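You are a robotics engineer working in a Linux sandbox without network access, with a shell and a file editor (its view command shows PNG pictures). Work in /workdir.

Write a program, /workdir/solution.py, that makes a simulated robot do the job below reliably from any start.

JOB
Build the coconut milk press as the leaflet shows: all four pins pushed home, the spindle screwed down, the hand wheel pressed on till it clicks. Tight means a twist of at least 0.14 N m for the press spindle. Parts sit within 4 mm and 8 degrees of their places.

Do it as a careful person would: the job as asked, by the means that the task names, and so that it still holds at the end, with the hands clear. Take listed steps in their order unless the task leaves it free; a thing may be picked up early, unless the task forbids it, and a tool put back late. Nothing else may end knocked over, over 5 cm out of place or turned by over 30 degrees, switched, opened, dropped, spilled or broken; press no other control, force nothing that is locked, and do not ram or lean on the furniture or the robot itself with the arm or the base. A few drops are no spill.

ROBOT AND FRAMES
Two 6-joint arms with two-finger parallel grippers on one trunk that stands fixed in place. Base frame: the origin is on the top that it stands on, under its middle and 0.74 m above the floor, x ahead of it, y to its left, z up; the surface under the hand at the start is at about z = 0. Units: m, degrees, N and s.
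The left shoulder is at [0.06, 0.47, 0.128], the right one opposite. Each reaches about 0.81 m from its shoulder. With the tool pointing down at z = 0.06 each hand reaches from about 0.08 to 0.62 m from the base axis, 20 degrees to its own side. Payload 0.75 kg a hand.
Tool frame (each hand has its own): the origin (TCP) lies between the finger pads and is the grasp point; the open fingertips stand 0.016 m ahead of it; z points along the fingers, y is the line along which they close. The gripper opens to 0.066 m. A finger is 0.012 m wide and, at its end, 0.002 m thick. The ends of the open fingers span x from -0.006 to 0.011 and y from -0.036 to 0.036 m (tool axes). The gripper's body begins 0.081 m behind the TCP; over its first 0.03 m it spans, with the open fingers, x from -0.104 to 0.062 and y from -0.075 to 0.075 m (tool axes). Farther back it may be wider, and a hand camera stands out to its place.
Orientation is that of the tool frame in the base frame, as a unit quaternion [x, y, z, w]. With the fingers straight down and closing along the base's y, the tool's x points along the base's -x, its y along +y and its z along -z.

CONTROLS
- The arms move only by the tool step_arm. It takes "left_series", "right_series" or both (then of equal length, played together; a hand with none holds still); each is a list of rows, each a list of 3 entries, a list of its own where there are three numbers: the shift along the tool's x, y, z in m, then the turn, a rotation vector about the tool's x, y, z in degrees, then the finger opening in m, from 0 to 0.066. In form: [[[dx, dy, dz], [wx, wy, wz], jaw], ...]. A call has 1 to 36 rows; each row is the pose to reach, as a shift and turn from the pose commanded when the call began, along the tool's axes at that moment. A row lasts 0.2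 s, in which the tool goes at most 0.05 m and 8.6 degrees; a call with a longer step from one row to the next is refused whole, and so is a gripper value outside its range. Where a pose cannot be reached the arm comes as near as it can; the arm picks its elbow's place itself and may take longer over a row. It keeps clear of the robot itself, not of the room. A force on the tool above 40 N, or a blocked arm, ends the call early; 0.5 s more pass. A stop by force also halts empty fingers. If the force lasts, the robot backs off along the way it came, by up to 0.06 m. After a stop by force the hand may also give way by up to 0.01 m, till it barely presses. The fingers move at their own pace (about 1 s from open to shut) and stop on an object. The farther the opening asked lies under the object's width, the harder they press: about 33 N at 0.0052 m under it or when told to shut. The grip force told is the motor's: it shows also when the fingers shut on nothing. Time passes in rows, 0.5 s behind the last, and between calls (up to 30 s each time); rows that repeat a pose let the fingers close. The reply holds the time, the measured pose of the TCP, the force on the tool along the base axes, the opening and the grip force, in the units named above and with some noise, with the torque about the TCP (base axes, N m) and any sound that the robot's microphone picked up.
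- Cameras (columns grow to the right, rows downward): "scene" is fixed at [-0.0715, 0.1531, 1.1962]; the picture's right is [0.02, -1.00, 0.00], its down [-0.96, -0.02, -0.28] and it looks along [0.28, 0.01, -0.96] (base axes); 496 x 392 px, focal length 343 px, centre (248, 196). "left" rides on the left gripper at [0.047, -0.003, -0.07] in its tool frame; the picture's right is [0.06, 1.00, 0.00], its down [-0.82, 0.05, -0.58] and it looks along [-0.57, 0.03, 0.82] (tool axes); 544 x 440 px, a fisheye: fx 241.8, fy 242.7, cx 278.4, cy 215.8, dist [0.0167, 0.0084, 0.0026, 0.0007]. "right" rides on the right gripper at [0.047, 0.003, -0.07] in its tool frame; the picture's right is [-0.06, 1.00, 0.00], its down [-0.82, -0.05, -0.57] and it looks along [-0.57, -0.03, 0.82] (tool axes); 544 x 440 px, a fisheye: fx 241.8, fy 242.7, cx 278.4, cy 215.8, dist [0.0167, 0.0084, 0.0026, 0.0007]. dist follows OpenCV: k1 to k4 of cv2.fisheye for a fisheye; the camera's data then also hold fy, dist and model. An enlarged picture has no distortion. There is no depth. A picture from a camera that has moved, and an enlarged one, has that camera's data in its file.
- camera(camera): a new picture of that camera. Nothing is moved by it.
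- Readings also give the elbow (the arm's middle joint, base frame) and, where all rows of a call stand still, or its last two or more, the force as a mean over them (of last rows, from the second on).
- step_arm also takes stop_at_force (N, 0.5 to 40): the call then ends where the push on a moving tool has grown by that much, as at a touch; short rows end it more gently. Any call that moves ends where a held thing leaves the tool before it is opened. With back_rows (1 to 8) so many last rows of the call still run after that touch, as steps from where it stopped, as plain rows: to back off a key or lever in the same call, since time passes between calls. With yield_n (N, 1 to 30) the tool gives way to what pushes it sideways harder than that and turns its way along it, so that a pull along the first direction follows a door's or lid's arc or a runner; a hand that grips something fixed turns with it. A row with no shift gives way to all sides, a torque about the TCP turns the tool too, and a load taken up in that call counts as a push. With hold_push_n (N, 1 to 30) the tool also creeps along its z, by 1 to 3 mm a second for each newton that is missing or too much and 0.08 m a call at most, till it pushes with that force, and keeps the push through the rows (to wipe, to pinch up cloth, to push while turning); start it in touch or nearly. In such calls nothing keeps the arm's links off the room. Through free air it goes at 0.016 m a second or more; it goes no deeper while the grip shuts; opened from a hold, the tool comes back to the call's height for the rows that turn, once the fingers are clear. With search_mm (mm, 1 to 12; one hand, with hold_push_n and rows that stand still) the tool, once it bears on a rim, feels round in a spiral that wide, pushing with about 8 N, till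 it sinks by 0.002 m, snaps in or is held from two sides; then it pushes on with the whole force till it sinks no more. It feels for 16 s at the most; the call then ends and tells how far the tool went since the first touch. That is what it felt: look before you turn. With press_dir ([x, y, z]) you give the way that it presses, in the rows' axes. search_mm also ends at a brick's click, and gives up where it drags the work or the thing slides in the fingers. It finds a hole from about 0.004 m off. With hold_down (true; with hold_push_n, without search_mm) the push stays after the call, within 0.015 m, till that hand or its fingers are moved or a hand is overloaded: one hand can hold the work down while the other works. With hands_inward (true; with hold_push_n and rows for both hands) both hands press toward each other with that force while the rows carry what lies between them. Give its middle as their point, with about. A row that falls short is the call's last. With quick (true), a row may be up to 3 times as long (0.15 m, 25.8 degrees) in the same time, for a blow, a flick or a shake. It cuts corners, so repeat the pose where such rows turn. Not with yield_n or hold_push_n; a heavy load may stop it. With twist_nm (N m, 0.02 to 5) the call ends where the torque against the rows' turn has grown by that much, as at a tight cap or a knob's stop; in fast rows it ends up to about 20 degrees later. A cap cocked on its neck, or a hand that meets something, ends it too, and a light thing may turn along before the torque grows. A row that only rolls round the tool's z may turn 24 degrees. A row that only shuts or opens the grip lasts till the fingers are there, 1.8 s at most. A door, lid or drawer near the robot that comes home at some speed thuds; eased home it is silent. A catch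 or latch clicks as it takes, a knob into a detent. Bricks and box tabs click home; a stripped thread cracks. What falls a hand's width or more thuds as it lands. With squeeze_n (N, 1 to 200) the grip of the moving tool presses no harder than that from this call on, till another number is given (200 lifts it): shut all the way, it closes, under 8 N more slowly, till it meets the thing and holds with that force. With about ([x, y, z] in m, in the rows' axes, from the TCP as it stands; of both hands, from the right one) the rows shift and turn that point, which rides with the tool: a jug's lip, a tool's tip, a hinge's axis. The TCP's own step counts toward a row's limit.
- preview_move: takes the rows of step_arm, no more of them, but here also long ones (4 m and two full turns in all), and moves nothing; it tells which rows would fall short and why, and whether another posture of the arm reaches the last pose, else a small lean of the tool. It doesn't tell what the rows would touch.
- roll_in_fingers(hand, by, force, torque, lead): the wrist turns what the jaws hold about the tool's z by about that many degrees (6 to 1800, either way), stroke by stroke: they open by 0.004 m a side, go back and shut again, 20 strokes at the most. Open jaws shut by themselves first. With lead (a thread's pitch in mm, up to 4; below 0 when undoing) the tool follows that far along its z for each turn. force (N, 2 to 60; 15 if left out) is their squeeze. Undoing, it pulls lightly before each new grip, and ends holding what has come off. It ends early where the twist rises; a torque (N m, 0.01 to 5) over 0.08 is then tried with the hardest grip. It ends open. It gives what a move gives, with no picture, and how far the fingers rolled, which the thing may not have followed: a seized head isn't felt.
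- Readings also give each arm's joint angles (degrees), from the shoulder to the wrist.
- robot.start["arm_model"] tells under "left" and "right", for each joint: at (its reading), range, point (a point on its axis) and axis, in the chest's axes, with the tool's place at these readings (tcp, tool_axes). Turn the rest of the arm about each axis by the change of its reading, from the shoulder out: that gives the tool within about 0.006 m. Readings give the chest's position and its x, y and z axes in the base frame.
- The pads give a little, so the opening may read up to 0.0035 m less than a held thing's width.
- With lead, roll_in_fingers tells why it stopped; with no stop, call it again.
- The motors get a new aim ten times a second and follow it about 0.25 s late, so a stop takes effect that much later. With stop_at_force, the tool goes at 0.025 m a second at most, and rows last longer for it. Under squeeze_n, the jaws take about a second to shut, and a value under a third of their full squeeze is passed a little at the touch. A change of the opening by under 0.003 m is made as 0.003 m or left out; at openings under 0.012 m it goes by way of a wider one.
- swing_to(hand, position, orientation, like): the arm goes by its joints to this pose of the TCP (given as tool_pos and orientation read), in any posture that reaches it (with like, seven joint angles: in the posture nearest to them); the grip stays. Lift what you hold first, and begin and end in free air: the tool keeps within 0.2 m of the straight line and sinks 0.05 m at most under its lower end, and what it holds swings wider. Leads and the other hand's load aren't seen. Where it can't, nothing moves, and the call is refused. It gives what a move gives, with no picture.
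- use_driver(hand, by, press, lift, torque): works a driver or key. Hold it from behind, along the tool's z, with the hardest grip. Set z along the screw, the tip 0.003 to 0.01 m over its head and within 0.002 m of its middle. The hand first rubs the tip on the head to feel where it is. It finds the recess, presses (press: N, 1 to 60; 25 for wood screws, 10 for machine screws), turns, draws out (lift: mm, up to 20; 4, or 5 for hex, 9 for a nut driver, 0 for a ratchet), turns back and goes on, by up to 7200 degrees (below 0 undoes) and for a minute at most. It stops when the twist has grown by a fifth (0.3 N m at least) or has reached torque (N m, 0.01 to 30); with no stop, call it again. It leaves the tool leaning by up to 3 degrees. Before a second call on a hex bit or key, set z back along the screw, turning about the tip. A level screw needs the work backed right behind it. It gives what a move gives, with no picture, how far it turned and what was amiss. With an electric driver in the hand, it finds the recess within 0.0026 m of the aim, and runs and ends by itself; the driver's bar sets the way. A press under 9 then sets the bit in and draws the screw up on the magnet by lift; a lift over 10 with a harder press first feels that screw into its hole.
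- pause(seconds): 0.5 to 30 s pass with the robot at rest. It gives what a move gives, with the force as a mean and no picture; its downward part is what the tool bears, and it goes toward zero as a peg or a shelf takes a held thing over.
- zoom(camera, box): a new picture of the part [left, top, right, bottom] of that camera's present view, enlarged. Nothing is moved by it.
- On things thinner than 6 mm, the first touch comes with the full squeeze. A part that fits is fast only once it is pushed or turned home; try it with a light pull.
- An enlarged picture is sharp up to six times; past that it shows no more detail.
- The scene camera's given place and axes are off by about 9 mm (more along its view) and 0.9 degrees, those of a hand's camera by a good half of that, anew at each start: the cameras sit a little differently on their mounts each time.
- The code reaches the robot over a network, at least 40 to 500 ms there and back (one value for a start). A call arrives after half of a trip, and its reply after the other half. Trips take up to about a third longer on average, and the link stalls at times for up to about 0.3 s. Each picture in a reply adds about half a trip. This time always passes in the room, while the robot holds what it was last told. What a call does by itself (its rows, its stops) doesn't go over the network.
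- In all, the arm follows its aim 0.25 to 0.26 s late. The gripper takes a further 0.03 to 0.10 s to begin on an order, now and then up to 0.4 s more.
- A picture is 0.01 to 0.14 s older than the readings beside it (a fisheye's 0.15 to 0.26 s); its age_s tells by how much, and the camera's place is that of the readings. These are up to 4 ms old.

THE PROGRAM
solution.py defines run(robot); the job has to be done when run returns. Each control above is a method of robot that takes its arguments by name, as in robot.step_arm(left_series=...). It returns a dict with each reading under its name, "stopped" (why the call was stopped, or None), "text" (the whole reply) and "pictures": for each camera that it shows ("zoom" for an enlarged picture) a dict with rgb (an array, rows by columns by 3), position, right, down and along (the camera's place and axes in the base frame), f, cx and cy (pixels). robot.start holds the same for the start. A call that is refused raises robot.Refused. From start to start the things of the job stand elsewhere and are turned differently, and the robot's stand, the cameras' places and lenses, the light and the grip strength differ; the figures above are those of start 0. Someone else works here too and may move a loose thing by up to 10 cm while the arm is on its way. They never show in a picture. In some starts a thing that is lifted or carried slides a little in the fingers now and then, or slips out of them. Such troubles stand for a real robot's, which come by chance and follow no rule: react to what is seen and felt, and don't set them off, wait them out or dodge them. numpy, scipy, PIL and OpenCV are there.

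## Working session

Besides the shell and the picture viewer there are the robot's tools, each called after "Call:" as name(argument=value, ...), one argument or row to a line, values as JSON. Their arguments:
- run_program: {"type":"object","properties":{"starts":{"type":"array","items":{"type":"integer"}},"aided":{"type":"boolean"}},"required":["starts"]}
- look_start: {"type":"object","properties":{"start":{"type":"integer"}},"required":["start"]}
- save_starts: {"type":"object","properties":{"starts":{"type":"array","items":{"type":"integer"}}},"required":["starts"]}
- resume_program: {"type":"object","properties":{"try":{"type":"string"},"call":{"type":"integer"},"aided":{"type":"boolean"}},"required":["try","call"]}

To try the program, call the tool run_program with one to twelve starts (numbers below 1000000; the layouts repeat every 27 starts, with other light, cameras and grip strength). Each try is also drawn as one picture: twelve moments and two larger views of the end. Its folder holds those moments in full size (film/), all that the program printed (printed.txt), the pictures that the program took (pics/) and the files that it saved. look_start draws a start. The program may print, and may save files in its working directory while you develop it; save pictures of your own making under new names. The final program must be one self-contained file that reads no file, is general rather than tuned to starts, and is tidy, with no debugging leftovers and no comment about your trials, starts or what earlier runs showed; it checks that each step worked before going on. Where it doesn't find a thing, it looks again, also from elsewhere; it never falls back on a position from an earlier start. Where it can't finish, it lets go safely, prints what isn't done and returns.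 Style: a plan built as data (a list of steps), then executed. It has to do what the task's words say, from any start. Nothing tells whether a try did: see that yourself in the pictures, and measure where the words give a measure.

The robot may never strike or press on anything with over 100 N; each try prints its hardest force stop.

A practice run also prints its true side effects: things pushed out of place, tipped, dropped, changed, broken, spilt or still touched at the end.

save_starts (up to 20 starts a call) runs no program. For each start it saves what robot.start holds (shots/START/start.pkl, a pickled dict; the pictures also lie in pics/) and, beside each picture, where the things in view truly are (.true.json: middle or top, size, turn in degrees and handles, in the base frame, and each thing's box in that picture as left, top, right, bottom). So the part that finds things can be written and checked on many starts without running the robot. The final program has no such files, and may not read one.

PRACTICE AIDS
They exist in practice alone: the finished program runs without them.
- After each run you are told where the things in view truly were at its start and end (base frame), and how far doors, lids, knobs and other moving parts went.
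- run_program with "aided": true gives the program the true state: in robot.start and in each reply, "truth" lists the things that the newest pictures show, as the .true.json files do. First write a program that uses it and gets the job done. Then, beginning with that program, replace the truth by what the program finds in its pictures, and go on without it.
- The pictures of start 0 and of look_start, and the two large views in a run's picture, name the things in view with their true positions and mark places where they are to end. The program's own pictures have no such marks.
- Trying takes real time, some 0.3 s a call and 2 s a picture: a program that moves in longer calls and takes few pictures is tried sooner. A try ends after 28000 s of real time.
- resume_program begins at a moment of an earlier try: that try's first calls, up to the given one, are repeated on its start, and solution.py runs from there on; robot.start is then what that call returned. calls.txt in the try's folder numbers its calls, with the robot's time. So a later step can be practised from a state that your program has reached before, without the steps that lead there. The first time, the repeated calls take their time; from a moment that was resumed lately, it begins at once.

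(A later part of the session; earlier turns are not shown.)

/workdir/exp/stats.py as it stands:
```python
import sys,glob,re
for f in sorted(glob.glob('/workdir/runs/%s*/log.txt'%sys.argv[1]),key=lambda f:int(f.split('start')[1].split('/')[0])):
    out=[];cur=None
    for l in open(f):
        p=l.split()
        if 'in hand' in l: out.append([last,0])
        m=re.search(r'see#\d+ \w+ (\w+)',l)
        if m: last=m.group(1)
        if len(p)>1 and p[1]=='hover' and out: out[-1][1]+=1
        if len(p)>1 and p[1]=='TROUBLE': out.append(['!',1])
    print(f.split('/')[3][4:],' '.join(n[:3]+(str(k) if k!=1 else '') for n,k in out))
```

Call:
run_program(
  starts=[0,4,6,7,12,13,14,15,16,17],
)

```text
start 0: the program ran to its end; ended at 1602 s after 851 calls; force stops 0; side effects: none; picture: runs/031_start0/film.png
truly, at the start (base frame, m): steel cup middle [0.164, 0.137, 0.017], turned 15.0 degrees; spouted drip pan middle [0.347, -0.009, 0.011], turned -46.0 degrees; drain disc middle [0.403, -0.174, 0.015], turned 22.0 degrees; perforated sleeve middle [0.179, -0.164, 0.029], turned -28.0 degrees; wooden plunger middle [0.586, 0.549, 0.035], turned 103.0 degrees; pine upright middle [0.566, 0.434, 0.086], turned -36.0 degrees; pine upright middle [0.348, 0.638, 0.086], turned 127.0 degrees; cross beam middle [0.415, 0.362, 0.016], turned -4.0 degrees; cross pin middle [0.211, 0.566, 0.014], turned -69.0 degrees; cross pin middle [0.224, 0.532, 0.014], turned -69.0 degrees; cross pin middle [0.237, 0.499, 0.014], turned -69.0 degrees; cross pin middle [0.25, 0.465, 0.014], turned -69.0 degrees; press spindle middle [0.162, 0.287, 0.013], turned 162.0 degrees; hand wheel middle [0.396, 0.568, 0.015], turned -165.0 degrees; steel spindle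 middle [0.385, -0.445, 0.085], turned -90.0 degrees; toothed fin middle [0.253, -0.464, 0.032], turned 180.0 degrees
truly, at the end (base frame, m): steel cup middle [0.301, 0.186, 0.027], turned 75.0 degrees; spouted drip pan middle [0.378, 0.186, 0.057], turned -90.0 degrees; drain disc middle [0.394, 0.184, 0.068], turned 37.0 degrees; perforated sleeve middle [0.394, 0.184, 0.087], turned -15.0 degrees; wooden plunger middle [0.395, 0.184, 0.099], turned 28.0 degrees; pine upright middle [0.395, 0.275, 0.102], turned -90.0 degrees; pine upright middle [0.395, 0.095, 0.102], turned 90.0 degrees; cross beam middle [0.395, 0.186, 0.174], turned 90.0 degrees; cross pin middle [0.387, 0.095, 0.172], turned -90.0 degrees; cross pin middle [0.388, 0.275, 0.172], turned -90.0 degrees; cross pin middle [0.388, 0.275, 0.03], turned -90.0 degrees; cross pin middle [0.388, 0.095, 0.03], turned -90.0 degrees; press spindle middle [0.395, 0.186, 0.178], turned 132.0 degrees; hand wheel middle [0.395, 0.186, 0.223], turned 146.0 degrees; brown mailer right inner wall middle [0.103, 0.798, 0.002], turned to 0.0 degrees (shut 90.0, open 0.0); coconut candy carton middle [0.215, 0.695, 0.016], turned -2.0 degrees
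truly, parts that move: brown mailer right inner wall turns from 90 (shut) to 0 (open) degrees: 0 at the start, 0 to 0 on the way, 0 at the end; brown mailer right wall top turns from 90 (shut) to 0 (open) degrees: 0 at the start, 0 to 0 on the way, 0 at the end
The press is built.

start 4: the program ran to its end; ended at 1884 s after 1003 calls; force stops 0; side effects: none; picture: runs/031_start4/film.png
truly, at the start (base frame, m): steel cup middle [0.163, 0.075, 0.017], turned 40.0 degrees; spouted drip pan middle [0.439, -0.105, 0.011], turned -149.0 degrees; drain disc middle [0.262, -0.101, 0.015], turned 99.0 degrees; perforated sleeve middle [0.337, -0.262, 0.029], turned 50.0 degrees; wooden plunger middle [0.673, 0.17, 0.035], turned 96.0 degrees; pine upright middle [0.137, 0.205, 0.086], turned -118.0 degrees; pine upright middle [0.219, 0.185, 0.086], turned -58.0 degrees; cross beam middle [0.337, 0.281, 0.016], turned -1.0 degrees; cross pin middle [0.247, 0.471, 0.014], turned -102.0 degrees; cross pin middle [0.239, 0.436, 0.014], turned -102.0 degrees; cross pin middle [0.232, 0.401, 0.014], turned -102.0 degrees; cross pin middle [0.225, 0.365, 0.014], turned -102.0 degrees; press spindle middle [0.507, 0.105, 0.013], turned -76.0 degrees; hand wheel middle [0.417, 0.436, 0.015], turned -107.0 degrees; upright holder middle [0.42, 0.355, 0.014], turned -90.0 degrees; pin rest middle [0.235, 0.418, 0.01], turned -102.0 degrees
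truly, at the end (base frame, m): steel cup middle [0.302, 0.084, 0.027], turned 54.0 degrees; spouted drip pan middle [0.378, 0.084, 0.057], turned -90.0 degrees; drain disc middle [0.394, 0.084, 0.068], turned 41.0 degrees; perforated sleeve middle [0.393, 0.084, 0.087], turned 122.0 degrees; wooden plunger middle [0.394, 0.085, 0.099], turned 51.0 degrees; pine upright middle [0.395, 0.175, 0.102], turned -90.0 degrees; pine upright middle [0.395, -0.005, 0.102], turned -90.0 degrees; cross beam middle [0.395, 0.085, 0.174], turned -90.0 degrees; cross pin middle [0.388, 0.175, 0.03], turned -90.0 degrees; cross pin middle [0.387, 0.175, 0.172], turned -89.0 degrees; cross pin middle [0.387, -0.005, 0.172], turned -89.0 degrees; cross pin middle [0.388, -0.005, 0.03], turned -90.0 degrees; press spindle middle [0.395, 0.085, 0.178], turned 152.0 degrees; hand wheel middle [0.395, 0.085, 0.223], turned -123.0 degrees; brown mailer right inner wall middle [0.103, 0.698, 0.002], turned to 0.0 degrees (shut 90.0, open 0.0); brown mailer right wall top middle [0.103, 0.73, 0.002], turned to 0.0 degrees (shut 90.0, open 0.0)
truly, parts that move: brown mailer right wall top turns from 90 (shut) to 0 (open) degrees: 0 at the start, 0 to 0 on the way, 0 at the end; brown mailer right inner wall turns from 90 (shut) to 0 (open) degrees: 0 at the start, 0 to 0 on the way, 0 at the end; brown mailer right lid wing turns from 90 (shut) to 0 (open) degrees: 0 at the start, 0 to 0 on the way, 0 at the end; brown mailer right back ear turns from 90 (shut) to 0 (open) degrees: 0 at the start, 0 to 0 on the way, 0 at the end
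Trouble: the disc is not where it was.
The press is built.

start 6: the program ran to its end; ended at 2082 s after 1196 calls; force stops 0; side effects: none; picture: runs/031_start6/film.png
truly, at the start (base frame, m): steel cup middle [0.269, -0.13, 0.017], turned 135.0 degrees; spouted drip pan middle [0.401, -0.064, 0.011], turned -86.0 degrees; drain disc middle [0.317, -0.238, 0.015], turned 5.0 degrees; perforated sleeve middle [0.106, 0.092, 0.029], turned 49.0 degrees; wooden plunger middle [0.557, 0.212, 0.035], turned 95.0 degrees; pine upright middle [0.146, 0.249, 0.086], turned 21.0 degrees; pine upright middle [0.442, 0.471, 0.086], turned -147.0 degrees; cross beam middle [0.347, 0.299, 0.016], turned 177.0 degrees; cross pin middle [0.217, 0.475, 0.014], turned -72.0 degrees; cross pin middle [0.228, 0.441, 0.014], turned -72.0 degrees; cross pin middle [0.239, 0.407, 0.014], turned -72.0 degrees; cross pin middle [0.251, 0.373, 0.014], turned -72.0 degrees; press spindle middle [0.499, 0.131, 0.013], turned -26.0 degrees; hand wheel middle [0.556, 0.489, 0.015], turned 7.0 degrees; steel spindle middle [0.385, -0.495, 0.085], turned -90.0 degrees; toothed fin middle [0.253, -0.476, 0.032], turned -180.0 degrees
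truly, at the end (base frame, m): steel cup middle [0.301, 0.136, 0.027], turned -166.0 degrees; spouted drip pan middle [0.379, 0.136, 0.057], turned -89.0 degrees; drain disc middle [0.4, 0.139, 0.078], turned 10.0 degrees; perforated sleeve middle [0.099, 0.272, 0.039], turned -85.0 degrees; wooden plunger middle [0.373, 0.107, 0.107], turned 96.0 degrees; pine upright middle [0.395, 0.045, 0.102], turned 89.0 degrees; pine upright middle [0.395, 0.225, 0.102], turned 90.0 degrees; cross beam middle [0.395, 0.135, 0.174], turned 90.0 degrees; cross pin middle [0.388, 0.225, 0.172], turned -90.0 degrees; cross pin middle [0.386, 0.045, 0.172], turned -90.0 degrees; cross pin middle [0.388, 0.225, 0.03], turned -90.0 degrees; cross pin middle [0.388, 0.045, 0.03], turned -90.0 degrees; press spindle middle [0.395, 0.135, 0.178], turned -108.0 degrees; hand wheel middle [0.395, 0.135, 0.223], turned -34.0 degrees; brown mailer right inner wall middle [0.103, 0.748, 0.002], turned to 0.0 degrees (shut 90.0, open 0.0); brown mailer right wall top middle [0.103, 0.78, 0.002], turned to 0.0 degrees (shut 90.0, open 0.0)
truly, parts that move: brown mailer right inner wall turns from 90 (shut) to 0 (open) degrees: 0 at the start, 0 to 0 on the way, 0 at the end; brown mailer right wall top turns from 90 (shut) to 0 (open) degrees: 0 at the start, 0 to 0 on the way, 0 at the end
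Trouble: the plunger is not where it was.
Trouble: the left arm was stopped in row 5 (left hand): the held thing left the tool; the commanded pose is now the measured one.
Trouble: the hand has no room with the upright 1 as it is now.
The press is built.

start 7: the program ran to its end; ended at 2045 s after 927 calls; force stops 0; side effects: none; picture: runs/031_start7/film.png
truly, at the start (base frame, m): steel cup middle [0.212, 0.11, 0.017], turned -75.0 degrees; spouted drip pan middle [0.437, -0.129, 0.011], turned 104.0 degrees; drain disc middle [0.416, -0.272, 0.015], turned 66.0 degrees; perforated sleeve middle [0.221, -0.182, 0.029], turned -35.0 degrees; wooden plunger middle [0.579, 0.193, 0.035], turned -92.0 degrees; pine upright middle [0.352, 0.545, 0.086], turned -54.0 degrees; pine upright middle [0.342, 0.423, 0.086], turned -128.0 degrees; cross beam middle [0.264, 0.266, 0.016], turned -3.0 degrees; cross pin middle [0.24, 0.466, 0.014], turned -86.0 degrees; cross pin middle [0.242, 0.43, 0.014], turned -86.0 degrees; cross pin middle [0.245, 0.394, 0.014], turned -86.0 degrees; cross pin middle [0.247, 0.358, 0.014], turned -86.0 degrees; press spindle middle [0.481, 0.059, 0.013], turned 176.0 degrees; hand wheel middle [0.459, 0.471, 0.015], turned -92.0 degrees; upright holder middle [0.42, 0.355, 0.014], turned -90.0 degrees; pin rest middle [0.242, 0.412, 0.01], turned -86.0 degrees
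truly, at the end (base frame, m): steel cup middle [0.301, 0.085, 0.027], turned -29.0 degrees; spouted drip pan middle [0.379, 0.084, 0.057], turned -90.0 degrees; drain disc middle [0.395, 0.084, 0.068], turned 142.0 degrees; perforated sleeve middle [0.395, 0.085, 0.087], turned -22.0 degrees; wooden plunger middle [0.396, 0.085, 0.099], turned -106.0 degrees; pine upright middle [0.395, -0.005, 0.102], turned -90.0 degrees; pine upright middle [0.395, 0.175, 0.102], turned -90.0 degrees; cross beam middle [0.395, 0.086, 0.174], turned -90.0 degrees; cross pin middle [0.388, 0.175, 0.172], turned -90.0 degrees; cross pin middle [0.387, -0.005, 0.172], turned -90.0 degrees; cross pin middle [0.388, 0.175, 0.03], turned -90.0 degrees; cross pin middle [0.388, -0.005, 0.03], turned -90.0 degrees; press spindle middle [0.395, 0.086, 0.178], turned -153.0 degrees; hand wheel middle [0.395, 0.086, 0.223], turned -170.0 degrees; brown mailer right wall top middle [0.103, 0.73, 0.002], turned to 0.0 degrees (shut 90.0, open 0.0); brown mailer right inner wall middle [0.103, 0.698, 0.002], turned to 0.0 degrees (shut 90.0, open 0.0)
truly, parts that move: brown mailer right inner wall turns from 90 (shut) to 0 (open) degrees: 0 at the start, 0 to 0 on the way, 0 at the end; brown mailer right wall top turns from 90 (shut) to 0 (open) degrees: 0 at the start, 0 to 0 on the way, 0 at the end; brown mailer right lid wing turns from 90 (shut) to 0 (open) degrees: 0 at the start, 0 to 0 on the way, 0 at the end; brown mailer right back ear turns from 90 (shut) to 0 (open) degrees: 0 at the start, 0 to 0 on the way, 0 at the end; brown mailer right outer wall turns from 90 (shut) to 0 (open) degrees: -0 at the start, -0 to -0 on the way, -0 at the end
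Trouble: the right arm cannot reach that far.
The press is built.

start 12: the program ran to its end; ended at 1591 s after 890 calls; force stops 0; side effects: none; picture: runs/031_start12/film.png
truly, at the start (base frame, m): steel cup middle [0.193, -0.022, 0.017], turned -7.0 degrees; spouted drip pan middle [0.399, -0.112, 0.011], turned -128.0 degrees; drain disc middle [0.431, -0.263, 0.015], turned -88.0 degrees; perforated sleeve middle [0.207, -0.195, 0.029], turned 4.0 degrees; wooden plunger middle [0.111, 0.328, 0.035], turned -87.0 degrees; pine upright middle [0.554, 0.114, 0.086], turned 59.0 degrees; pine upright middle [0.563, 0.178, 0.086], turned -22.0 degrees; cross beam middle [0.376, 0.253, 0.016], turned 169.0 degrees; cross pin middle [0.264, 0.469, 0.014], turned -91.0 degrees; cross pin middle [0.263, 0.433, 0.014], turned -91.0 degrees; cross pin middle [0.262, 0.397, 0.014], turned -91.0 degrees; cross pin middle [0.262, 0.361, 0.014], turned -91.0 degrees; press spindle middle [0.526, 0.556, 0.013], turned 34.0 degrees; hand wheel middle [0.635, 0.328, 0.015], turned -101.0 degrees; steel spindle middle [0.385, -0.545, 0.085], turned -90.0 degrees; brass back plate middle [0.435, -0.395, 0.02], turned 0.0 degrees
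truly, at the end (base frame, m): steel cup middle [0.302, 0.085, 0.027], turned 53.0 degrees; spouted drip pan middle [0.38, 0.086, 0.057], turned -90.0 degrees; drain disc middle [0.395, 0.087, 0.068], turned -14.0 degrees; perforated sleeve middle [0.395, 0.087, 0.087], turned 60.0 degrees; wooden plunger middle [0.395, 0.087, 0.099], turned 168.0 degrees; pine upright middle [0.395, 0.175, 0.102], turned 90.0 degrees; pine upright middle [0.395, -0.005, 0.102], turned -90.0 degrees; cross beam middle [0.395, 0.085, 0.174], turned 90.0 degrees; cross pin middle [0.387, 0.175, 0.172], turned -90.0 degrees; cross pin middle [0.387, -0.005, 0.172], turned -90.0 degrees; cross pin middle [0.388, 0.175, 0.03], turned -90.0 degrees; cross pin middle [0.388, -0.005, 0.03], turned -90.0 degrees; press spindle middle [0.395, 0.085, 0.178], turned 147.0 degrees; hand wheel middle [0.395, 0.085, 0.223], turned -124.0 degrees; brown mailer right inner wall middle [0.103, 0.698, 0.002], turned to 0.0 degrees (shut 90.0, open 0.0); brown mailer right wall top middle [0.103, 0.73, 0.002], turned to 0.0 degrees (shut 90.0, open 0.0)
truly, parts that move: brown mailer right inner wall turns from 90 (shut) to 0 (open) degrees: 0 at the start, 0 to 0 on the way, 0 at the end; brown mailer right wall top turns from 90 (shut) to 0 (open) degrees: 0 at the start, 0 to 0 on the way, 0 at the end; brown mailer right lid wing turns from 90 (shut) to 0 (open) degrees: 0 at the start, 0 to 0 on the way, 0 at the end; brown mailer right back ear turns from 90 (shut) to 0 (open) degrees: 0 at the start, 0 to 0 on the way, 0 at the end
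The press is built.

start 13: the program ran to its end; ended at 1632 s after 847 calls; force stops 0; side effects: none; picture: runs/031_start13/film.png
truly, at the start (base frame, m): steel cup middle [0.211, 0.102, 0.017], turned -89.0 degrees; spouted drip pan middle [0.441, -0.14, 0.011], turned -85.0 degrees; drain disc middle [0.402, -0.279, 0.015], turned -14.0 degrees; perforated sleeve middle [0.241, -0.115, 0.029], turned -138.0 degrees; wooden plunger middle [0.596, 0.313, 0.035], turned 36.0 degrees; pine upright middle [0.477, 0.126, 0.086], turned 15.0 degrees; pine upright middle [0.481, 0.179, 0.086], turned -136.0 degrees; cross beam middle [0.366, 0.257, 0.016], turned 1.0 degrees; cross pin middle [0.162, 0.343, 0.014], turned -82.0 degrees; cross pin middle [0.167, 0.307, 0.014], turned -82.0 degrees; cross pin middle [0.172, 0.272, 0.014], turned -82.0 degrees; cross pin middle [0.177, 0.236, 0.014], turned -82.0 degrees; press spindle middle [0.128, 0.122, 0.013], turned 168.0 degrees; hand wheel middle [0.379, 0.536, 0.015], turned -147.0 degrees; upright holder middle [0.42, 0.355, 0.014], turned -90.0 degrees; pin rest middle [0.168, 0.289, 0.01], turned -82.0 degrees
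truly, at the end (base frame, m): steel cup middle [0.302, 0.084, 0.027], turned -43.0 degrees; spouted drip pan middle [0.379, 0.084, 0.057], turned -90.0 degrees; drain disc middle [0.395, 0.083, 0.068], turned 77.0 degrees; perforated sleeve middle [0.394, 0.084, 0.087], turned -99.0 degrees; wooden plunger middle [0.394, 0.084, 0.099], turned 9.0 degrees; pine upright middle [0.395, -0.005, 0.102], turned -90.0 degrees; pine upright middle [0.395, 0.175, 0.102], turned -90.0 degrees; cross beam middle [0.395, 0.085, 0.174], turned 90.0 degrees; cross pin middle [0.386, 0.175, 0.172], turned -90.0 degrees; cross pin middle [0.387, -0.005, 0.172], turned -89.0 degrees; cross pin middle [0.388, 0.175, 0.03], turned -90.0 degrees; cross pin middle [0.388, -0.005, 0.03], turned -90.0 degrees; press spindle middle [0.395, 0.085, 0.178], turned 152.0 degrees; hand wheel middle [0.395, 0.085, 0.223], turned -169.0 degrees; brown mailer right inner wall middle [0.103, 0.698, 0.002], turned to 0.0 degrees (shut 90.0, open 0.0); brown mailer right wall top middle [0.103, 0.73, 0.002], turned to 0.0 degrees (shut 90.0, open 0.0)
truly, parts that move: brown mailer right inner wall turns from 90 (shut) to 0 (open) degrees: 0 at the start, 0 to 0 on the way, 0 at the end; brown mailer right wall top turns from 90 (shut) to 0 (open) degrees: 0 at the start, 0 to 0 on the way, 0 at the end; brown mailer right lid wing turns from 90 (shut) to 0 (open) degrees: 0 at the start, 0 to 0 on the way, 0 at the end; brown mailer right back ear turns from 90 (shut) to 0 (open) degrees: 0 at the start, 0 to 0 on the way, 0 at the end
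Trouble: the beam is not where it was.
The press is built.

start 14: the program ran to its end; ended at 1232 s after 738 calls; force stops 0; side effects: none; picture: runs/031_start14/film.png
truly, at the start (base frame, m): steel cup middle [0.211, 0.219, 0.017], turned 94.0 degrees; spouted drip pan middle [0.178, 0.01, 0.011], turned -157.0 degrees; drain disc middle [0.432, -0.169, 0.015], turned 44.0 degrees; perforated sleeve middle [0.197, -0.222, 0.029], turned -77.0 degrees; wooden plunger middle [0.611, 0.345, 0.035], turned 53.0 degrees; pine upright middle [0.508, 0.109, 0.086], turned -160.0 degrees; pine upright middle [0.439, 0.435, 0.086], turned 99.0 degrees; cross beam middle [0.552, 0.216, 0.016], turned -21.0 degrees; cross pin middle [0.268, 0.416, 0.014], turned -93.0 degrees; cross pin middle [0.266, 0.38, 0.014], turned -93.0 degrees; cross pin middle [0.264, 0.344, 0.014], turned -93.0 degrees; cross pin middle [0.262, 0.308, 0.014], turned -93.0 degrees; press spindle middle [0.142, 0.357, 0.013], turned -34.0 degrees; hand wheel middle [0.421, 0.551, 0.015], turned -115.0 degrees; steel spindle middle [0.385, -0.545, 0.085], turned -90.0 degrees; brass back plate middle [0.435, -0.395, 0.02], turned 0.0 degrees
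truly, at the end (base frame, m): steel cup middle [0.303, 0.084, 0.027], turned 139.0 degrees; spouted drip pan middle [0.379, 0.086, 0.057], turned -90.0 degrees; drain disc middle [0.395, 0.086, 0.068], turned 30.0 degrees; perforated sleeve middle [0.394, 0.085, 0.087], turned -152.0 degrees; wooden plunger middle [0.395, 0.084, 0.099], turned 23.0 degrees; pine upright middle [0.395, 0.175, 0.102], turned -90.0 degrees; pine upright middle [0.395, -0.005, 0.102], turned 90.0 degrees; cross beam middle [0.395, 0.085, 0.174], turned -90.0 degrees; cross pin middle [0.388, 0.176, 0.172], turned -90.0 degrees; cross pin middle [0.388, -0.004, 0.172], turned -91.0 degrees; cross pin middle [0.388, 0.176, 0.03], turned -90.0 degrees; cross pin middle [0.388, -0.005, 0.03], turned -90.0 degrees; press spindle middle [0.142, 0.357, 0.013], turned -34.0 degrees; hand wheel middle [0.421, 0.551, 0.015], turned -115.0 degrees; brown mailer right inner wall middle [0.103, 0.698, 0.002], turned to 0.0 degrees (shut 90.0, open 0.0); brown mailer right wall top middle [0.103, 0.73, 0.002], turned to 0.0 degrees (shut 90.0, open 0.0)
truly, parts that move: brown mailer right wall top turns from 90 (shut) to 0 (open) degrees: 0 at the start, 0 to 0 on the way, 0 at the end; brown mailer right inner wall turns from 90 (shut) to 0 (open) degrees: 0 at the start, 0 to 0 on the way, 0 at the end; brown mailer right lid wing turns from 90 (shut) to 0 (open) degrees: 0 at the start, 0 to 0 on the way, 0 at the end; brown mailer right back ear turns from 90 (shut) to 0 (open) degrees: 0 at the start, 0 to 0 on the way, 0 at the end
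Trouble: the disc is not where it was.
Trouble: the right arm was stopped in row 5 (right hand): the held thing left the tool; the commanded pose is now the measured one.
Trouble: no grasp brings the spindle to its place.
Trouble: no grasp brings the spindle to its place.
Trouble: no grasp brings the spindle to its place.
Trouble: no grasp brings the spindle to its place.
Trouble: no grasp brings the spindle to its place.
Trouble: no grasp brings the spindle to its place.
Trouble: no grasp brings the spindle to its place.
Not done: screw the spindle down tight.
Not done: press the hand wheel on till it clicks.

start 15: the program ran to its end; ended at 1688 s after 907 calls; force stops 0; side effects: none; picture: runs/031_start15/film.png
truly, at the start (base frame, m): steel cup middle [0.164, -0.057, 0.017], turned 113.0 degrees; spouted drip pan middle [0.571, 0.187, 0.011], turned 90.0 degrees; drain disc middle [0.325, -0.189, 0.015], turned 119.0 degrees; perforated sleeve middle [0.169, 0.09, 0.029], turned -88.0 degrees; wooden plunger middle [0.16, 0.208, 0.035], turned -177.0 degrees; pine upright middle [0.03, 0.252, 0.015], turned -138.0 degrees; pine upright middle [0.104, 0.32, 0.086], turned 115.0 degrees; cross beam middle [0.504, 0.545, 0.016], turned -172.0 degrees; cross pin middle [0.266, 0.469, 0.014], turned -90.0 degrees; cross pin middle [0.266, 0.433, 0.014], turned -90.0 degrees; cross pin middle [0.266, 0.397, 0.014], turned -90.0 degrees; cross pin middle [0.265, 0.361, 0.014], turned -90.0 degrees; press spindle middle [0.615, 0.296, 0.013], turned -60.0 degrees; hand wheel middle [0.558, 0.405, 0.015], turned 168.0 degrees; steel spindle middle [0.385, -0.545, 0.085], turned -90.0 degrees; brass back plate middle [0.435, -0.395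, 0.02], turned 0.0 degrees
truly, at the end (base frame, m): steel cup middle [0.302, 0.085, 0.027], turned 170.0 degrees; spouted drip pan middle [0.38, 0.085, 0.057], turned -90.0 degrees; drain disc middle [0.396, 0.084, 0.068], turned -178.0 degrees; perforated sleeve middle [0.396, 0.085, 0.087], turned -49.0 degrees; wooden plunger middle [0.395, 0.085, 0.099], turned -132.0 degrees; pine upright middle [0.395, 0.175, 0.102], turned -90.0 degrees; pine upright middle [0.395, -0.005, 0.102], turned -90.0 degrees; cross beam middle [0.395, 0.086, 0.174], turned 90.0 degrees; cross pin middle [0.387, 0.175, 0.172], turned -89.0 degrees; cross pin middle [0.388, -0.005, 0.172], turned -90.0 degrees; cross pin middle [0.388, 0.175, 0.03], turned -89.0 degrees; cross pin middle [0.388, -0.005, 0.03], turned -90.0 degrees; press spindle middle [0.395, 0.086, 0.178], turned -153.0 degrees; hand wheel middle [0.395, 0.086, 0.223], turned 147.0 degrees; brown mailer right inner wall middle [0.103, 0.698, 0.002], turned to 0.0 degrees (shut 90.0, open 0.0); brown mailer right wall top middle [0.103, 0.73, 0.002], turned to 0.0 degrees (shut 90.0, open 0.0)
truly, parts that move: brown mailer right inner wall turns from 90 (shut) to 0 (open) degrees: 0 at the start, 0 to 0 on the way, 0 at the end; brown mailer right wall top turns from 90 (shut) to 0 (open) degrees: 0 at the start, 0 to 0 on the way, 0 at the end; brown mailer right back ear turns from 90 (shut) to 0 (open) degrees: 0 at the start, 0 to 0 on the way, 0 at the end; brown mailer right lid wing turns from 90 (shut) to 0 (open) degrees: 0 at the start, 0 to 0 on the way, 0 at the end; brown mailer right outer wall turns from 90 (shut) to 0 (open) degrees: -0 at the start, -0 to -0 on the way, -0 at the end
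The press is built.

start 16: the program ran to its end; ended at 1917 s after 929 calls; force stops 0; side effects: none; picture: runs/031_start16/film.png
truly, at the start (base frame, m): steel cup middle [0.283, -0.066, 0.017], turned -111.0 degrees; spouted drip pan middle [0.42, -0.111, 0.011], turned -121.0 degrees; drain disc middle [0.113, -0.102, 0.015], turned 39.0 degrees; perforated sleeve middle [0.105, 0.121, 0.029], turned 77.0 degrees; wooden plunger middle [0.363, 0.594, 0.035], turned 144.0 degrees; pine upright middle [0.5, 0.564, 0.086], turned 64.0 degrees; pine upright middle [0.509, 0.476, 0.086], turned 178.0 degrees; cross beam middle [0.315, 0.323, 0.016], turned -2.0 degrees; cross pin middle [0.216, 0.536, 0.014], turned -83.0 degrees; cross pin middle [0.22, 0.5, 0.014], turned -83.0 degrees; cross pin middle [0.224, 0.464, 0.014], turned -83.0 degrees; cross pin middle [0.229, 0.428, 0.014], turned -83.0 degrees; press spindle middle [0.57, 0.185, 0.013], turned -22.0 degrees; hand wheel middle [0.526, 0.302, 0.015], turned -87.0 degrees; steel spindle middle [0.385, -0.495, 0.085], turned -90.0 degrees; toothed fin middle [0.253, -0.476, 0.032], turned -180.0 degrees
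truly, at the end (base frame, m): steel cup middle [0.301, 0.135, 0.027], turned -66.0 degrees; spouted drip pan middle [0.378, 0.135, 0.057], turned -90.0 degrees; drain disc middle [0.395, 0.134, 0.068], turned 69.0 degrees; perforated sleeve middle [0.395, 0.135, 0.087], turned 147.0 degrees; wooden plunger middle [0.394, 0.135, 0.099], turned 70.0 degrees; pine upright middle [0.395, 0.225, 0.102], turned 90.0 degrees; pine upright middle [0.395, 0.045, 0.102], turned 90.0 degrees; cross beam middle [0.394, 0.136, 0.174], turned -90.0 degrees; cross pin middle [0.388, 0.225, 0.03], turned -90.0 degrees; cross pin middle [0.385, 0.226, 0.172], turned -91.0 degrees; cross pin middle [0.384, 0.046, 0.172], turned -91.0 degrees; cross pin middle [0.388, 0.045, 0.03], turned -90.0 degrees; press spindle middle [0.394, 0.136, 0.178], turned 145.0 degrees; hand wheel middle [0.394, 0.136, 0.223], turned -123.0 degrees; brown mailer right inner wall middle [0.103, 0.748, 0.002], turned to 0.0 degrees (shut 90.0, open 0.0); brown mailer right wall top middle [0.103, 0.78, 0.002], turned to 0.0 degrees (shut 90.0, open 0.0)
truly, parts that move: brown mailer right inner wall turns from 90 (shut) to 0 (open) degrees: 0 at the start, 0 to 0 on the way, 0 at the end; brown mailer right wall top turns from 90 (shut) to 0 (open) degrees: 0 at the start, 0 to 0 on the way, 0 at the end
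Trouble: the pan is not where it was.
The press is built.

start 17: the program ran to its end; ended at 1679 s after 870 calls; force stops 0; side effects: none; picture: runs/031_start17/film.png
truly, at the start (base frame, m): steel cup middle [0.183, 0.02, 0.017], turned -167.0 degrees; spouted drip pan middle [0.408, -0.119, 0.011], turned -98.0 degrees; drain disc middle [0.391, -0.256, 0.015], turned 175.0 degrees; perforated sleeve middle [0.152, -0.1, 0.029], turned 64.0 degrees; wooden plunger middle [0.412, 0.532, 0.035], turned 68.0 degrees; pine upright middle [0.547, 0.391, 0.086], turned -23.0 degrees; pine upright middle [0.526, 0.297, 0.086], turned 166.0 degrees; cross beam middle [0.336, 0.26, 0.016], turned 8.0 degrees; cross pin middle [0.258, 0.457, 0.014], turned -96.0 degrees; cross pin middle [0.255, 0.421, 0.014], turned -96.0 degrees; cross pin middle [0.251, 0.385, 0.014], turned -96.0 degrees; cross pin middle [0.247, 0.349, 0.014], turned -96.0 degrees; press spindle middle [0.185, 0.092, 0.013], turned -68.0 degrees; hand wheel middle [0.572, 0.513, 0.015], turned -160.0 degrees; steel spindle middle [0.385, -0.545, 0.085], turned -90.0 degrees; brass back plate middle [0.435, -0.395, 0.02], turned 0.0 degrees
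truly, at the end (base frame, m): steel cup middle [0.302, 0.085, 0.027], turned -107.0 degrees; spouted drip pan middle [0.379, 0.083, 0.057], turned -90.0 degrees; drain disc middle [0.396, 0.085, 0.068], turned -111.0 degrees; perforated sleeve middle [0.397, 0.085, 0.087], turned 91.0 degrees; wooden plunger middle [0.395, 0.085, 0.099], turned 9.0 degrees; pine upright middle [0.395, 0.175, 0.102], turned -90.0 degrees; pine upright middle [0.395, -0.005, 0.102], turned 91.0 degrees; cross beam middle [0.395, 0.085, 0.174], turned -90.0 degrees; cross pin middle [0.387, 0.175, 0.172], turned -89.0 degrees; cross pin middle [0.387, -0.005, 0.172], turned -90.0 degrees; cross pin middle [0.388, 0.175, 0.03], turned -91.0 degrees; cross pin middle [0.388, -0.005, 0.03], turned -90.0 degrees; press spindle middle [0.395, 0.085, 0.178], turned -135.0 degrees; hand wheel middle [0.395, 0.085, 0.223], turned 145.0 degrees; brown mailer right inner wall middle [0.103, 0.698, 0.002], turned to 0.0 degrees (shut 90.0, open 0.0); brown mailer right wall top middle [0.103, 0.73, 0.002], turned to 0.0 degrees (shut 90.0, open 0.0)
truly, parts that move: brown mailer right inner wall turns from 90 (shut) to 0 (open) degrees: 0 at the start, 0 to 0 on the way, 0 at the end; brown mailer right wall top turns from 90 (shut) to 0 (open) degrees: 0 at the start, 0 to 0 on the way, 0 at the end; brown mailer right back ear turns from 90 (shut) to 0 (open) degrees: 0 at the start, 0 to 0 on the way, 0 at the end; brown mailer right lid wing turns from 90 (shut) to 0 (open) degrees: 0 at the start, 0 to 0 on the way, 0 at the end; brown mailer right outer wall turns from 90 (shut) to 0 (open) degrees: -0 at the start, -0 to -0 on the way, -0 at the end
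The press is built.
```

```bash
cd /workdir; python3 exp/stats.py 031; grep -h CHECKPOINT runs/031_start*/log.txt | grep "CHECKPOINT 1[24]" | cut -c1-100; awk '/CHECKPOINT 3 /,/CHECKPOINT 6 /' runs/031_start6/log.txt | sed -E 's/np.float64\(([^)]*)\)/\1/g; s/ +/ /g; s/\[ /[/g' | grep -v "see#.*scene.*q0.[5-9]" | cut -c1-150 | head -150
```

```text
start0 cup pan dis dis sle plu upr upr bea pin pin pin pin pin spi whe
start4 cup2 pan ! dis sle plu upr upr upr bea pin pin3 pin pin2 pin spi whe2
start6 cup pan dis dis sle ! ! plu upr5 !2 upr upr9 bea pin pin pin pin pin pin spi whe
start7 cup pan pan dis sle plu upr upr bea pin pin pin pin pin spi0 !2 spi whe
start12 cup pan dis sle plu upr2 upr bea pin pin2 pin2 pin pin spi whe
start13 cup pan dis sle plu upr upr ! bea pin pin pin pin spi whe
start14 cup pan ! dis ! sle plu upr upr bea pin pin pin pin ! ! ! ! ! ! !
start15 cup pan dis sle plu upr2 upr bea pin pin2 pin pin pin spi whe2
start16 cup ! pan pan dis sle plu upr upr bea pin pin2 pin pin pin pin spi whe
start17 cup pan dis sle plu upr upr bea pin pin2 pin pin pin spi whe
641 CHECKPOINT 12 call 641 clock 1116.5 cpu 89 rss ['413784']
848 CHECKPOINT 14 call 848 clock 1590.4 cpu 98 rss ['413784']
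672 CHECKPOINT 12 call 672 clock 1111.5 cpu 83 rss ['428684']
887 CHECKPOINT 14 call 887 clock 1579.3 cpu 92 rss ['428684']
616 CHECKPOINT 12 call 616 clock 1116.2 cpu 97 rss ['411176']
844 CHECKPOINT 14 call 844 clock 1620.4 cpu 106 rss ['411176']
663 CHECKPOINT 12 call 663 clock 1150.2 cpu 94 rss ['457468']
680 CHECKPOINT 12 call 680 clock 1198.7 cpu 86 rss ['444976']
904 CHECKPOINT 14 call 904 clock 1676.5 cpu 96 rss ['444976']
712 CHECKPOINT 12 call 712 clock 1379.7 cpu 100 rss ['455312']
926 CHECKPOINT 14 call 926 clock 1903.9 cpu 109 rss ['455312']
655 CHECKPOINT 12 call 655 clock 1184.1 cpu 89 rss ['426740']
867 CHECKPOINT 14 call 867 clock 1666.7 cpu 99 rss ['426740']
744 CHECKPOINT 12 call 744 clock 1324.9 cpu 113 rss ['410748']
1000 CHECKPOINT 14 call 1000 clock 1872.2 cpu 126 rss ['410748']
976 CHECKPOINT 12 call 976 clock 1587.0 cpu 108 rss ['408360']
1193 CHECKPOINT 14 call 1193 clock 2070.6 cpu 117 rss ['408360']
679 CHECKPOINT 12 call 679 clock 1425.8 cpu 95 rss ['401032']
924 CHECKPOINT 14 call 924 clock 2031.9 cpu 107 rss ['401032']
229 CHECKPOINT 3 call 229 clock 501.6 cpu 61 rss ['408360']
231 hops [('sleeve', 'l', 'disc', 0.4, 0), ('sleeve', 'r', 'disc', 5.6, 40)]
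231 go left 3 [78. 8. 106. 0. 65. 2.] 0.022
233 see#147 left sleeve q0.88 w258 s1.4 [-0.3 -0.1 0.7 -0.1 0.1 -0. ] 
236 see#148 left sleeve q0.86 w221 s0.6 [0.1 0.1 0.1 0. -0. -0. ] 
239 at grasp [0.6 0.3 -0.3 -0.1 -0. 0. ]
240 gripped 0.0023 32.8
242 see#149 left sleeve q0.75 w187 s1.3 [0.3 2. 0.1 0. -0.1 -0. ] 
242 in hand [-0.1 1.6 -0.3 0.1 0.1 0. ] 0.0023
242 go left 3 [42. 18. 81. 0. 81. 41.] 0.022
244 see#150 left sleeve q0.82 w183 s0.2 [0.1 0.1 -0.1 0. -0.1 -0. ] 
245 see#151 left disc q0.61 w320 s1.0 [-0. 0.3 -0.3 0.1 0. -0. ] 
247 see#152 left sleeve q0.81 w183 s0.2 [-0. -0. -0. -0. 0. -0.] 
248 see#153 left disc q0.55 w259 s1.3 [-0.2 -0. -0.3 0. -0. -0. ] 
249 hover [0. 0. 0.]
249 off [0.1 0.2 8.2] [-1.3, 1.6, -3.7]
250 off [0.6 -0.2 0.5] [-2.1, 0.7, -2.1]
251 see#154 left sleeve q0.81 w156 s0.4 [0.1 -0. 0.1 -0. -0.1 0. ] 
251 off [0.6 -0. 0.5] [-2.1, 0.7, -2.1]
251 off [0.6 -0. 0.5] [-2.1, 0.7, -2.1]
252 see#155 left sleeve q0.81 w157 s0.1 [0. 0. 0. 0. -0. 0.] 
253 see#156 left base q0.82 w529 s1.8 [0. 0.2 0.4 -0. -0.1 -0. ] 
253 off centre [0.7 1. 0. ]
258 see#157 left disc q0.64 w276 s0.6 [0.1 -0.1 -0.1 0. -0. 0. ] 
259 see#158 left sleeve q0.83 w192 s0.5 [0.1 -0. -0.5 -0. -0.1 -0. ] 
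259 offset sleeve [0.9 -0. 0.2] 0.1 deg
259 CHECKPOINT 4 call 259 clock 539.8 cpu 63 rss ['408360']
261 hops [('plunger', 'l', 'sleeve', 2.4, 10)]
261 go left 3 [27. 34. 65. 1. 71. -3.] 0.022
263 see#163 left plunger q0.02 w306 s0.4 [0.1 -0.2 0.1 -0. -0. -0. ] BAD
264 see#164 left plunger q0.02 w304 s0.7 [-0.1 -0.3 0.1 0. 0. -0. ] BAD
264 TROUBLE the plunger is not where it was
266 see#170 scene spindle q0.39 w53 s0.9 [0. 6. -0. 4.3 -0. -0.7] JOLT
266 go left 3 [-90. -19. 90. -0. 109. 0.] 0.022
274 see#177 scene spindle q0.39 w54 s0.1 [0. 0.1 0. 0.1 -0. -0. ] 
274 find plunger m1.08 q0.79 s0.89 t1.00 [603.2 239.7 -0. ]
275 FOUND plunger [602.7 239.5 0.1 0. -0.1 -0.5]
275 hops [('plunger', 'l', 'sleeve', 2.8, 20)]
275 go left 3 [24. 33. 70. -3. 58. 10.] 0.022
278 see#179 left plunger q0.71 w322 s0.7 [-0.4 0. -0.1 -0. 0. 0. ] 
281 see#180 left plunger q0.68 w321 s1.5 [0.1 0.4 0.1 0. 0. -0. ] 
285 at grasp [-1. -0.2 -0.5 -0.2 -0.2 -0.1]
286 gripped 0.0265 33.3
287 TROUBLE the left arm was stopped in row 5 (left hand): the held thing left the tool; the commanded pose is now the measured one
291 see#186 scene spindle q0.39 w52 s0.1 [0. -0. -0. -0. -0. 0.] 
292 go left 3 [-90. -19. 90. -0. 109. 0.] 0.022
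300 see#193 scene spindle q0.36 w54 s0.1 [0. 0. -0. -0. -0. 0.] 
300 find plunger m1.06 q0.77 s0.87 t1.00 [604.2 240.3 -0.1]
301 FOUND plunger [603.6 240.1 0.1 0. -0.1 -0.5]
301 hops [('plunger', 'l', 'sleeve', 2.9, 20)]
301 go left 3 [19. 34. 67. 10. 61. -30.] 0.022
304 see#195 left plunger q0.74 w323 s0.9 [-0.3 -0.2 -0.3 -0. 0. -0. ] 
307 see#196 left plunger q0.74 w325 s1.2 [-0.2 0.1 0.2 -0. 0. 0. ] 
313 at grasp [0.9 0.3 0.1 -0.1 0.4 -0.3]
314 gripped 0.0265 33.3
316 see#197 left plunger q0.65 w264 s0.6 [0.3 0.3 0.5 -0. -0. 0. ] 
316 in hand [0.4 -0.6 -0.1 -0.3 -0.2 -0.2] 0.0265
316 go left 3 [45. 8. 86. 0. 66. -0.] 0.022
318 see#198 left plunger q0.59 w270 s0.2 [-0. 0. -0. 0. 0.1 -0. ] 
319 see#199 left sleeve q0.80 w123 s1.0 [0.5 0.1 -0.2 0. -0. 0. ] 
321 see#200 left plunger q0.58 w265 s0.1 [-0. 0. 0. 0. 0. -0.] 
322 see#201 left sleeve q0.81 w135 s0.7 [-0.1 -0.1 -0.1 0. -0. 0. ] 
325 hover [0. 0. 0.]
325 off [-0.1 -0.2 53.5] [0.8, -0.5, -1.9]
326 off [1. -0.4 48. ] [0.8, 0.1, -1.5]
327 see#202 left plunger q0.58 w259 s0.1 [-0. -0. -0. 0. 0. -0.] 
327 off [1.6 -0.1 47.9] [0.8, 0.1, -1.5]
327 off [1.6 -0.1 47.9] [0.8, 0.1, -1.5]
328 off [-0.2 0. 33.5] [1.9, -2.4, 1.1]
329 off [-0.6 0.3 18.3] [-2.9, 2.3, -3.0]
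330 off [0.6 0.3 4.7] [1.5, -2.4, 0.5]
331 off [1.5 -1. 0.3] [3.3, -2.8, 6.3]
332 see#203 left plunger q0.64 w156 s0.6 [-0.2 0.1 -0. 0.1 0.3 -0. ] 
333 see#204 left base q0.74 w444 s0.7 [-0.1 0.2 -0.1 0. 0. -0. ] 
333 off centre [2.5 0.5 0. ]
335 see#205 left plunger q0.62 w154 s0.3 [0.1 -0.1 -0. -0.1 -0.1 -0. ] 
336 see#206 left base q0.74 w451 s0.9 [0.1 0. 0.1 0. 0. 0. ] 
336 off centre [1.4 0.8 0. ]
342 see#207 left sleeve q0.79 w265 s0.3 [0.4 -0.4 0.1 0. -0. -0. ] 
343 see#208 left plunger q0.65 w174 s0.7 [0.6 0.2 -0.3 -0. -0.2 0. ] 
343 offset plunger [-0.3 0.3 -0. ] 0.1 deg
343 CHECKPOINT 5 call 343 clock 665.9 cpu 71 rss ['408360']
345 hops [('upright 1', 'l', 'base', 1.6, 20), ('upright 2', 'l', 'base', 1.9, 20), ('upright 2', 'r', 'base', 11.0, 60)]
345 go left 4 [9. -9. 110. -14. 64. 46.] 0.022
347 see#213 left upright 1 q0.80 w340 s2.4 [-0.2 0. 0.6 0.2 0.1 0.1] 
350 see#214 left upright 1 q0.77 w330 s1.9 [0.2 0.1 -0.5 0.1 0. 0.1] 
354 at grasp [-0.4 -0.2 -0.6 -0.1 -0.3 0.1]
355 gripped 0.025 32.9
357 see#215 left upright 1 q0.26 w261 s1.1 [0.8 -1.8 0.4 -1. -0. 0.2] BAD
358 see#216 left upright 1 q0.26 w262 s1.0 [0.7 -1.9 0.3 -1.1 -0. 0.5] BAD
358 in hand [-0.6 -1.4 -0.8 -0.4 0.1 0.1] 0.0254
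358 go left 3 [47. 25. 62. 15. 78. -45.] 0.022
360 see#217 left upright 1 q0.31 w265 s2.6 [1.4 -10.8 0.1 -5.9 -0.7 0. ] BAD
361 see#218 left upright 1 q0.28 w266 s2.0 [0.6 -9.2 0.4 -4.3 0.1 -0.1] BAD
362 see#219 left base q0.67 w316 s1.1 [0.3 0.2 -0.3 0. -0.1 -0. ] 
364 see#220 left upright 1 q0.34 w269 s1.8 [1.9 -18.6 -2.4 -9.4 -0.9 -0.7] JOLT
365 see#221 left base q0.72 w285 s1.4 [0.2 -0.2 -0.4 -0. -0. -0. ] 
375 hover [0. 0. 0.]
375 off [2.1 -2.7 40.6] [-2.5, 0.3, 20.3]
376 off [1. -1.6 30.5] [0.7, -0.6, 20.4]
377 off [1. -0.1 30.6] [-2.7, 1.8, 14.1]
378 off [0.7 -3.2 30. ] [-1.6, 0.2, 17.4]
379 off [0.9 -1.4 29.8] [-6.7, 3.5, 14.2]
380 see#222 left upright 1 q0.66 w305 s0.6 [-0.9 -5.8 0.6 -2.4 0.7 0.2] JOLT
381 see#223 left base q0.73 w250 s1.0 [0.1 -0.3 -0.3 -0. -0.1 -0. ] 
381 off [2.6 5.2 30.2] [-6.7, 3.5, 14.2]
383 see#224 left upright 1 q0.65 w297 s4.1 [-0.8 2.7 0.2 1.2 0.4 0.3] 
384 see#225 left base q0.79 w209 s0.4 [0.1 0.1 -0. 0. 0. -0. ] 
394 hover [-0. 0.1 0. ]
394 off [-1.3 3.4 27.4] [7.6, -8.2, 12.7]
395 off [-1.5 -1.2 26.7] [0.3, -1.5, 14.4]
396 see#226 left upright 1 q0.70 w314 s1.6 [-0.2 -13.3 3.9 -6.4 0.1 0.3] JOLT
396 off [-0.1 12.3 30.2] [0.3, -1.5, 14.4]
397 see#227 left upright 1 q0.68 w313 s0.5 [-0.1 0. -0. 0. 0. 0.3] 
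398 see#228 left base q0.75 w237 s1.2 [0.4 -0.2 -0.2 -0. -0.1 -0. ] 
398 off [-0.3 12.5 30.3] [0.3, -1.5, 14.4]
400 see#229 left upright 1 q0.69 w312 s0.7 [-0. 0.5 0. 0.2 0. 0.1] 
401 see#230 left base q0.66 w207 s0.6 [-0. -0.2 -0.1 -0. -0. -0. ] 
411 hover [-0. 0.1 0. ]
411 off [-1. 2.7 28.9] [1.9, -1.4, 9.6]
412 off [-2.6 1.3 28.8] [0.5, -1.9, 13.9]
413 off [-1.7 -0.8 28.4] [2.6, -0.6, 17.4]
414 off [-1.8 -2.2 28.4] [5.8, -6.2, 18.1]
415 off [-1.8 -2.4 28.4] [4.8, -6.2, 16.0]
416 see#231 left upright 1 q0.77 w286 s1.4 [-0.7 -12.5 2.1 -6.2 0.3 0.3] JOLT
417 see#232 left base q0.62 w216 s1.1 [0.2 -0.1 -0.3 -0. -0. -0. ] 
417 off [-0.2 10.5 30. ] [4.8, -6.2, 16.0]
419 see#233 left upright 1 q0.78 w272 s1.2 [-0.2 -0.6 0. -0.3 0.1 -0.3] 
420 see#234 left base q0.60 w193 s0.8 [-0. -0.3 -0. -0. -0. -0. ] 
430 hover [0. 1.4 0. ]
430 off [-1.8 2.5 29.5] [3.5, -4.0, 8.2]
431 off [-1.9 1.1 29.4] [3.9, -3.1, 15.2]
432 off [-2. 0.1 29.3] [5.1, -5.5, 15.7]
433 off [-1.8 -0.2 29.2] [6.3, -5.2, 17.5]
434 off [-1.6 -0.9 29.5] [1.4, -3.1, 13.3]
435 see#235 left upright 1 q0.78 w293 s1.2 [0.3 -11.3 1.3 -5.7 -0.1 -0.2] JOLT
436 see#236 left base q0.54 w209 s0.7 [0.1 -0.1 -0.2 0. -0. -0. ] 
436 off [-1.1 10.8 30.1] [1.4, -3.1, 13.3]
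438 see#237 left upright 1 q0.77 w267 s2.4 [-0.3 -1.6 0. -0.8 0.1 -0. ] 
439 see#238 left base q0.54 w187 s1.1 [0. -0.3 0.1 -0. -0. -0.1] 
449 hover [1.3 -0.7 0. ]
449 off [0.8 0.6 29.8] [4.7, -3.4, 6.8]
450 off [1.1 -1.8 29.3] [1.0, -0.6, 10.8]
451 off [0.7 -2.7 29.3] [1.4, -2.3, 11.8]
452 off [0.6 -2.9 29.2] [4.3, -3.2, 12.4]
453 off [0.4 -2.8 29.2] [6.8, -4.2, 12.3]
454 see#239 left upright 1 q0.79 w277 s1.6 [0.4 -15.2 1.5 -7.6 -0.2 0.1] JOLT
455 see#240 left base q0.46 w201 s1.0 [0. 0.1 0.3 0. 0. 0. ] 
455 TROUBLE the hand has no room with the upright 1 as it is now
457 see#241 left upright 1 q0.27 w257 s1.4 [-3.5 5.3 -1.9 2.6 1.8 -0.2] BAD
```

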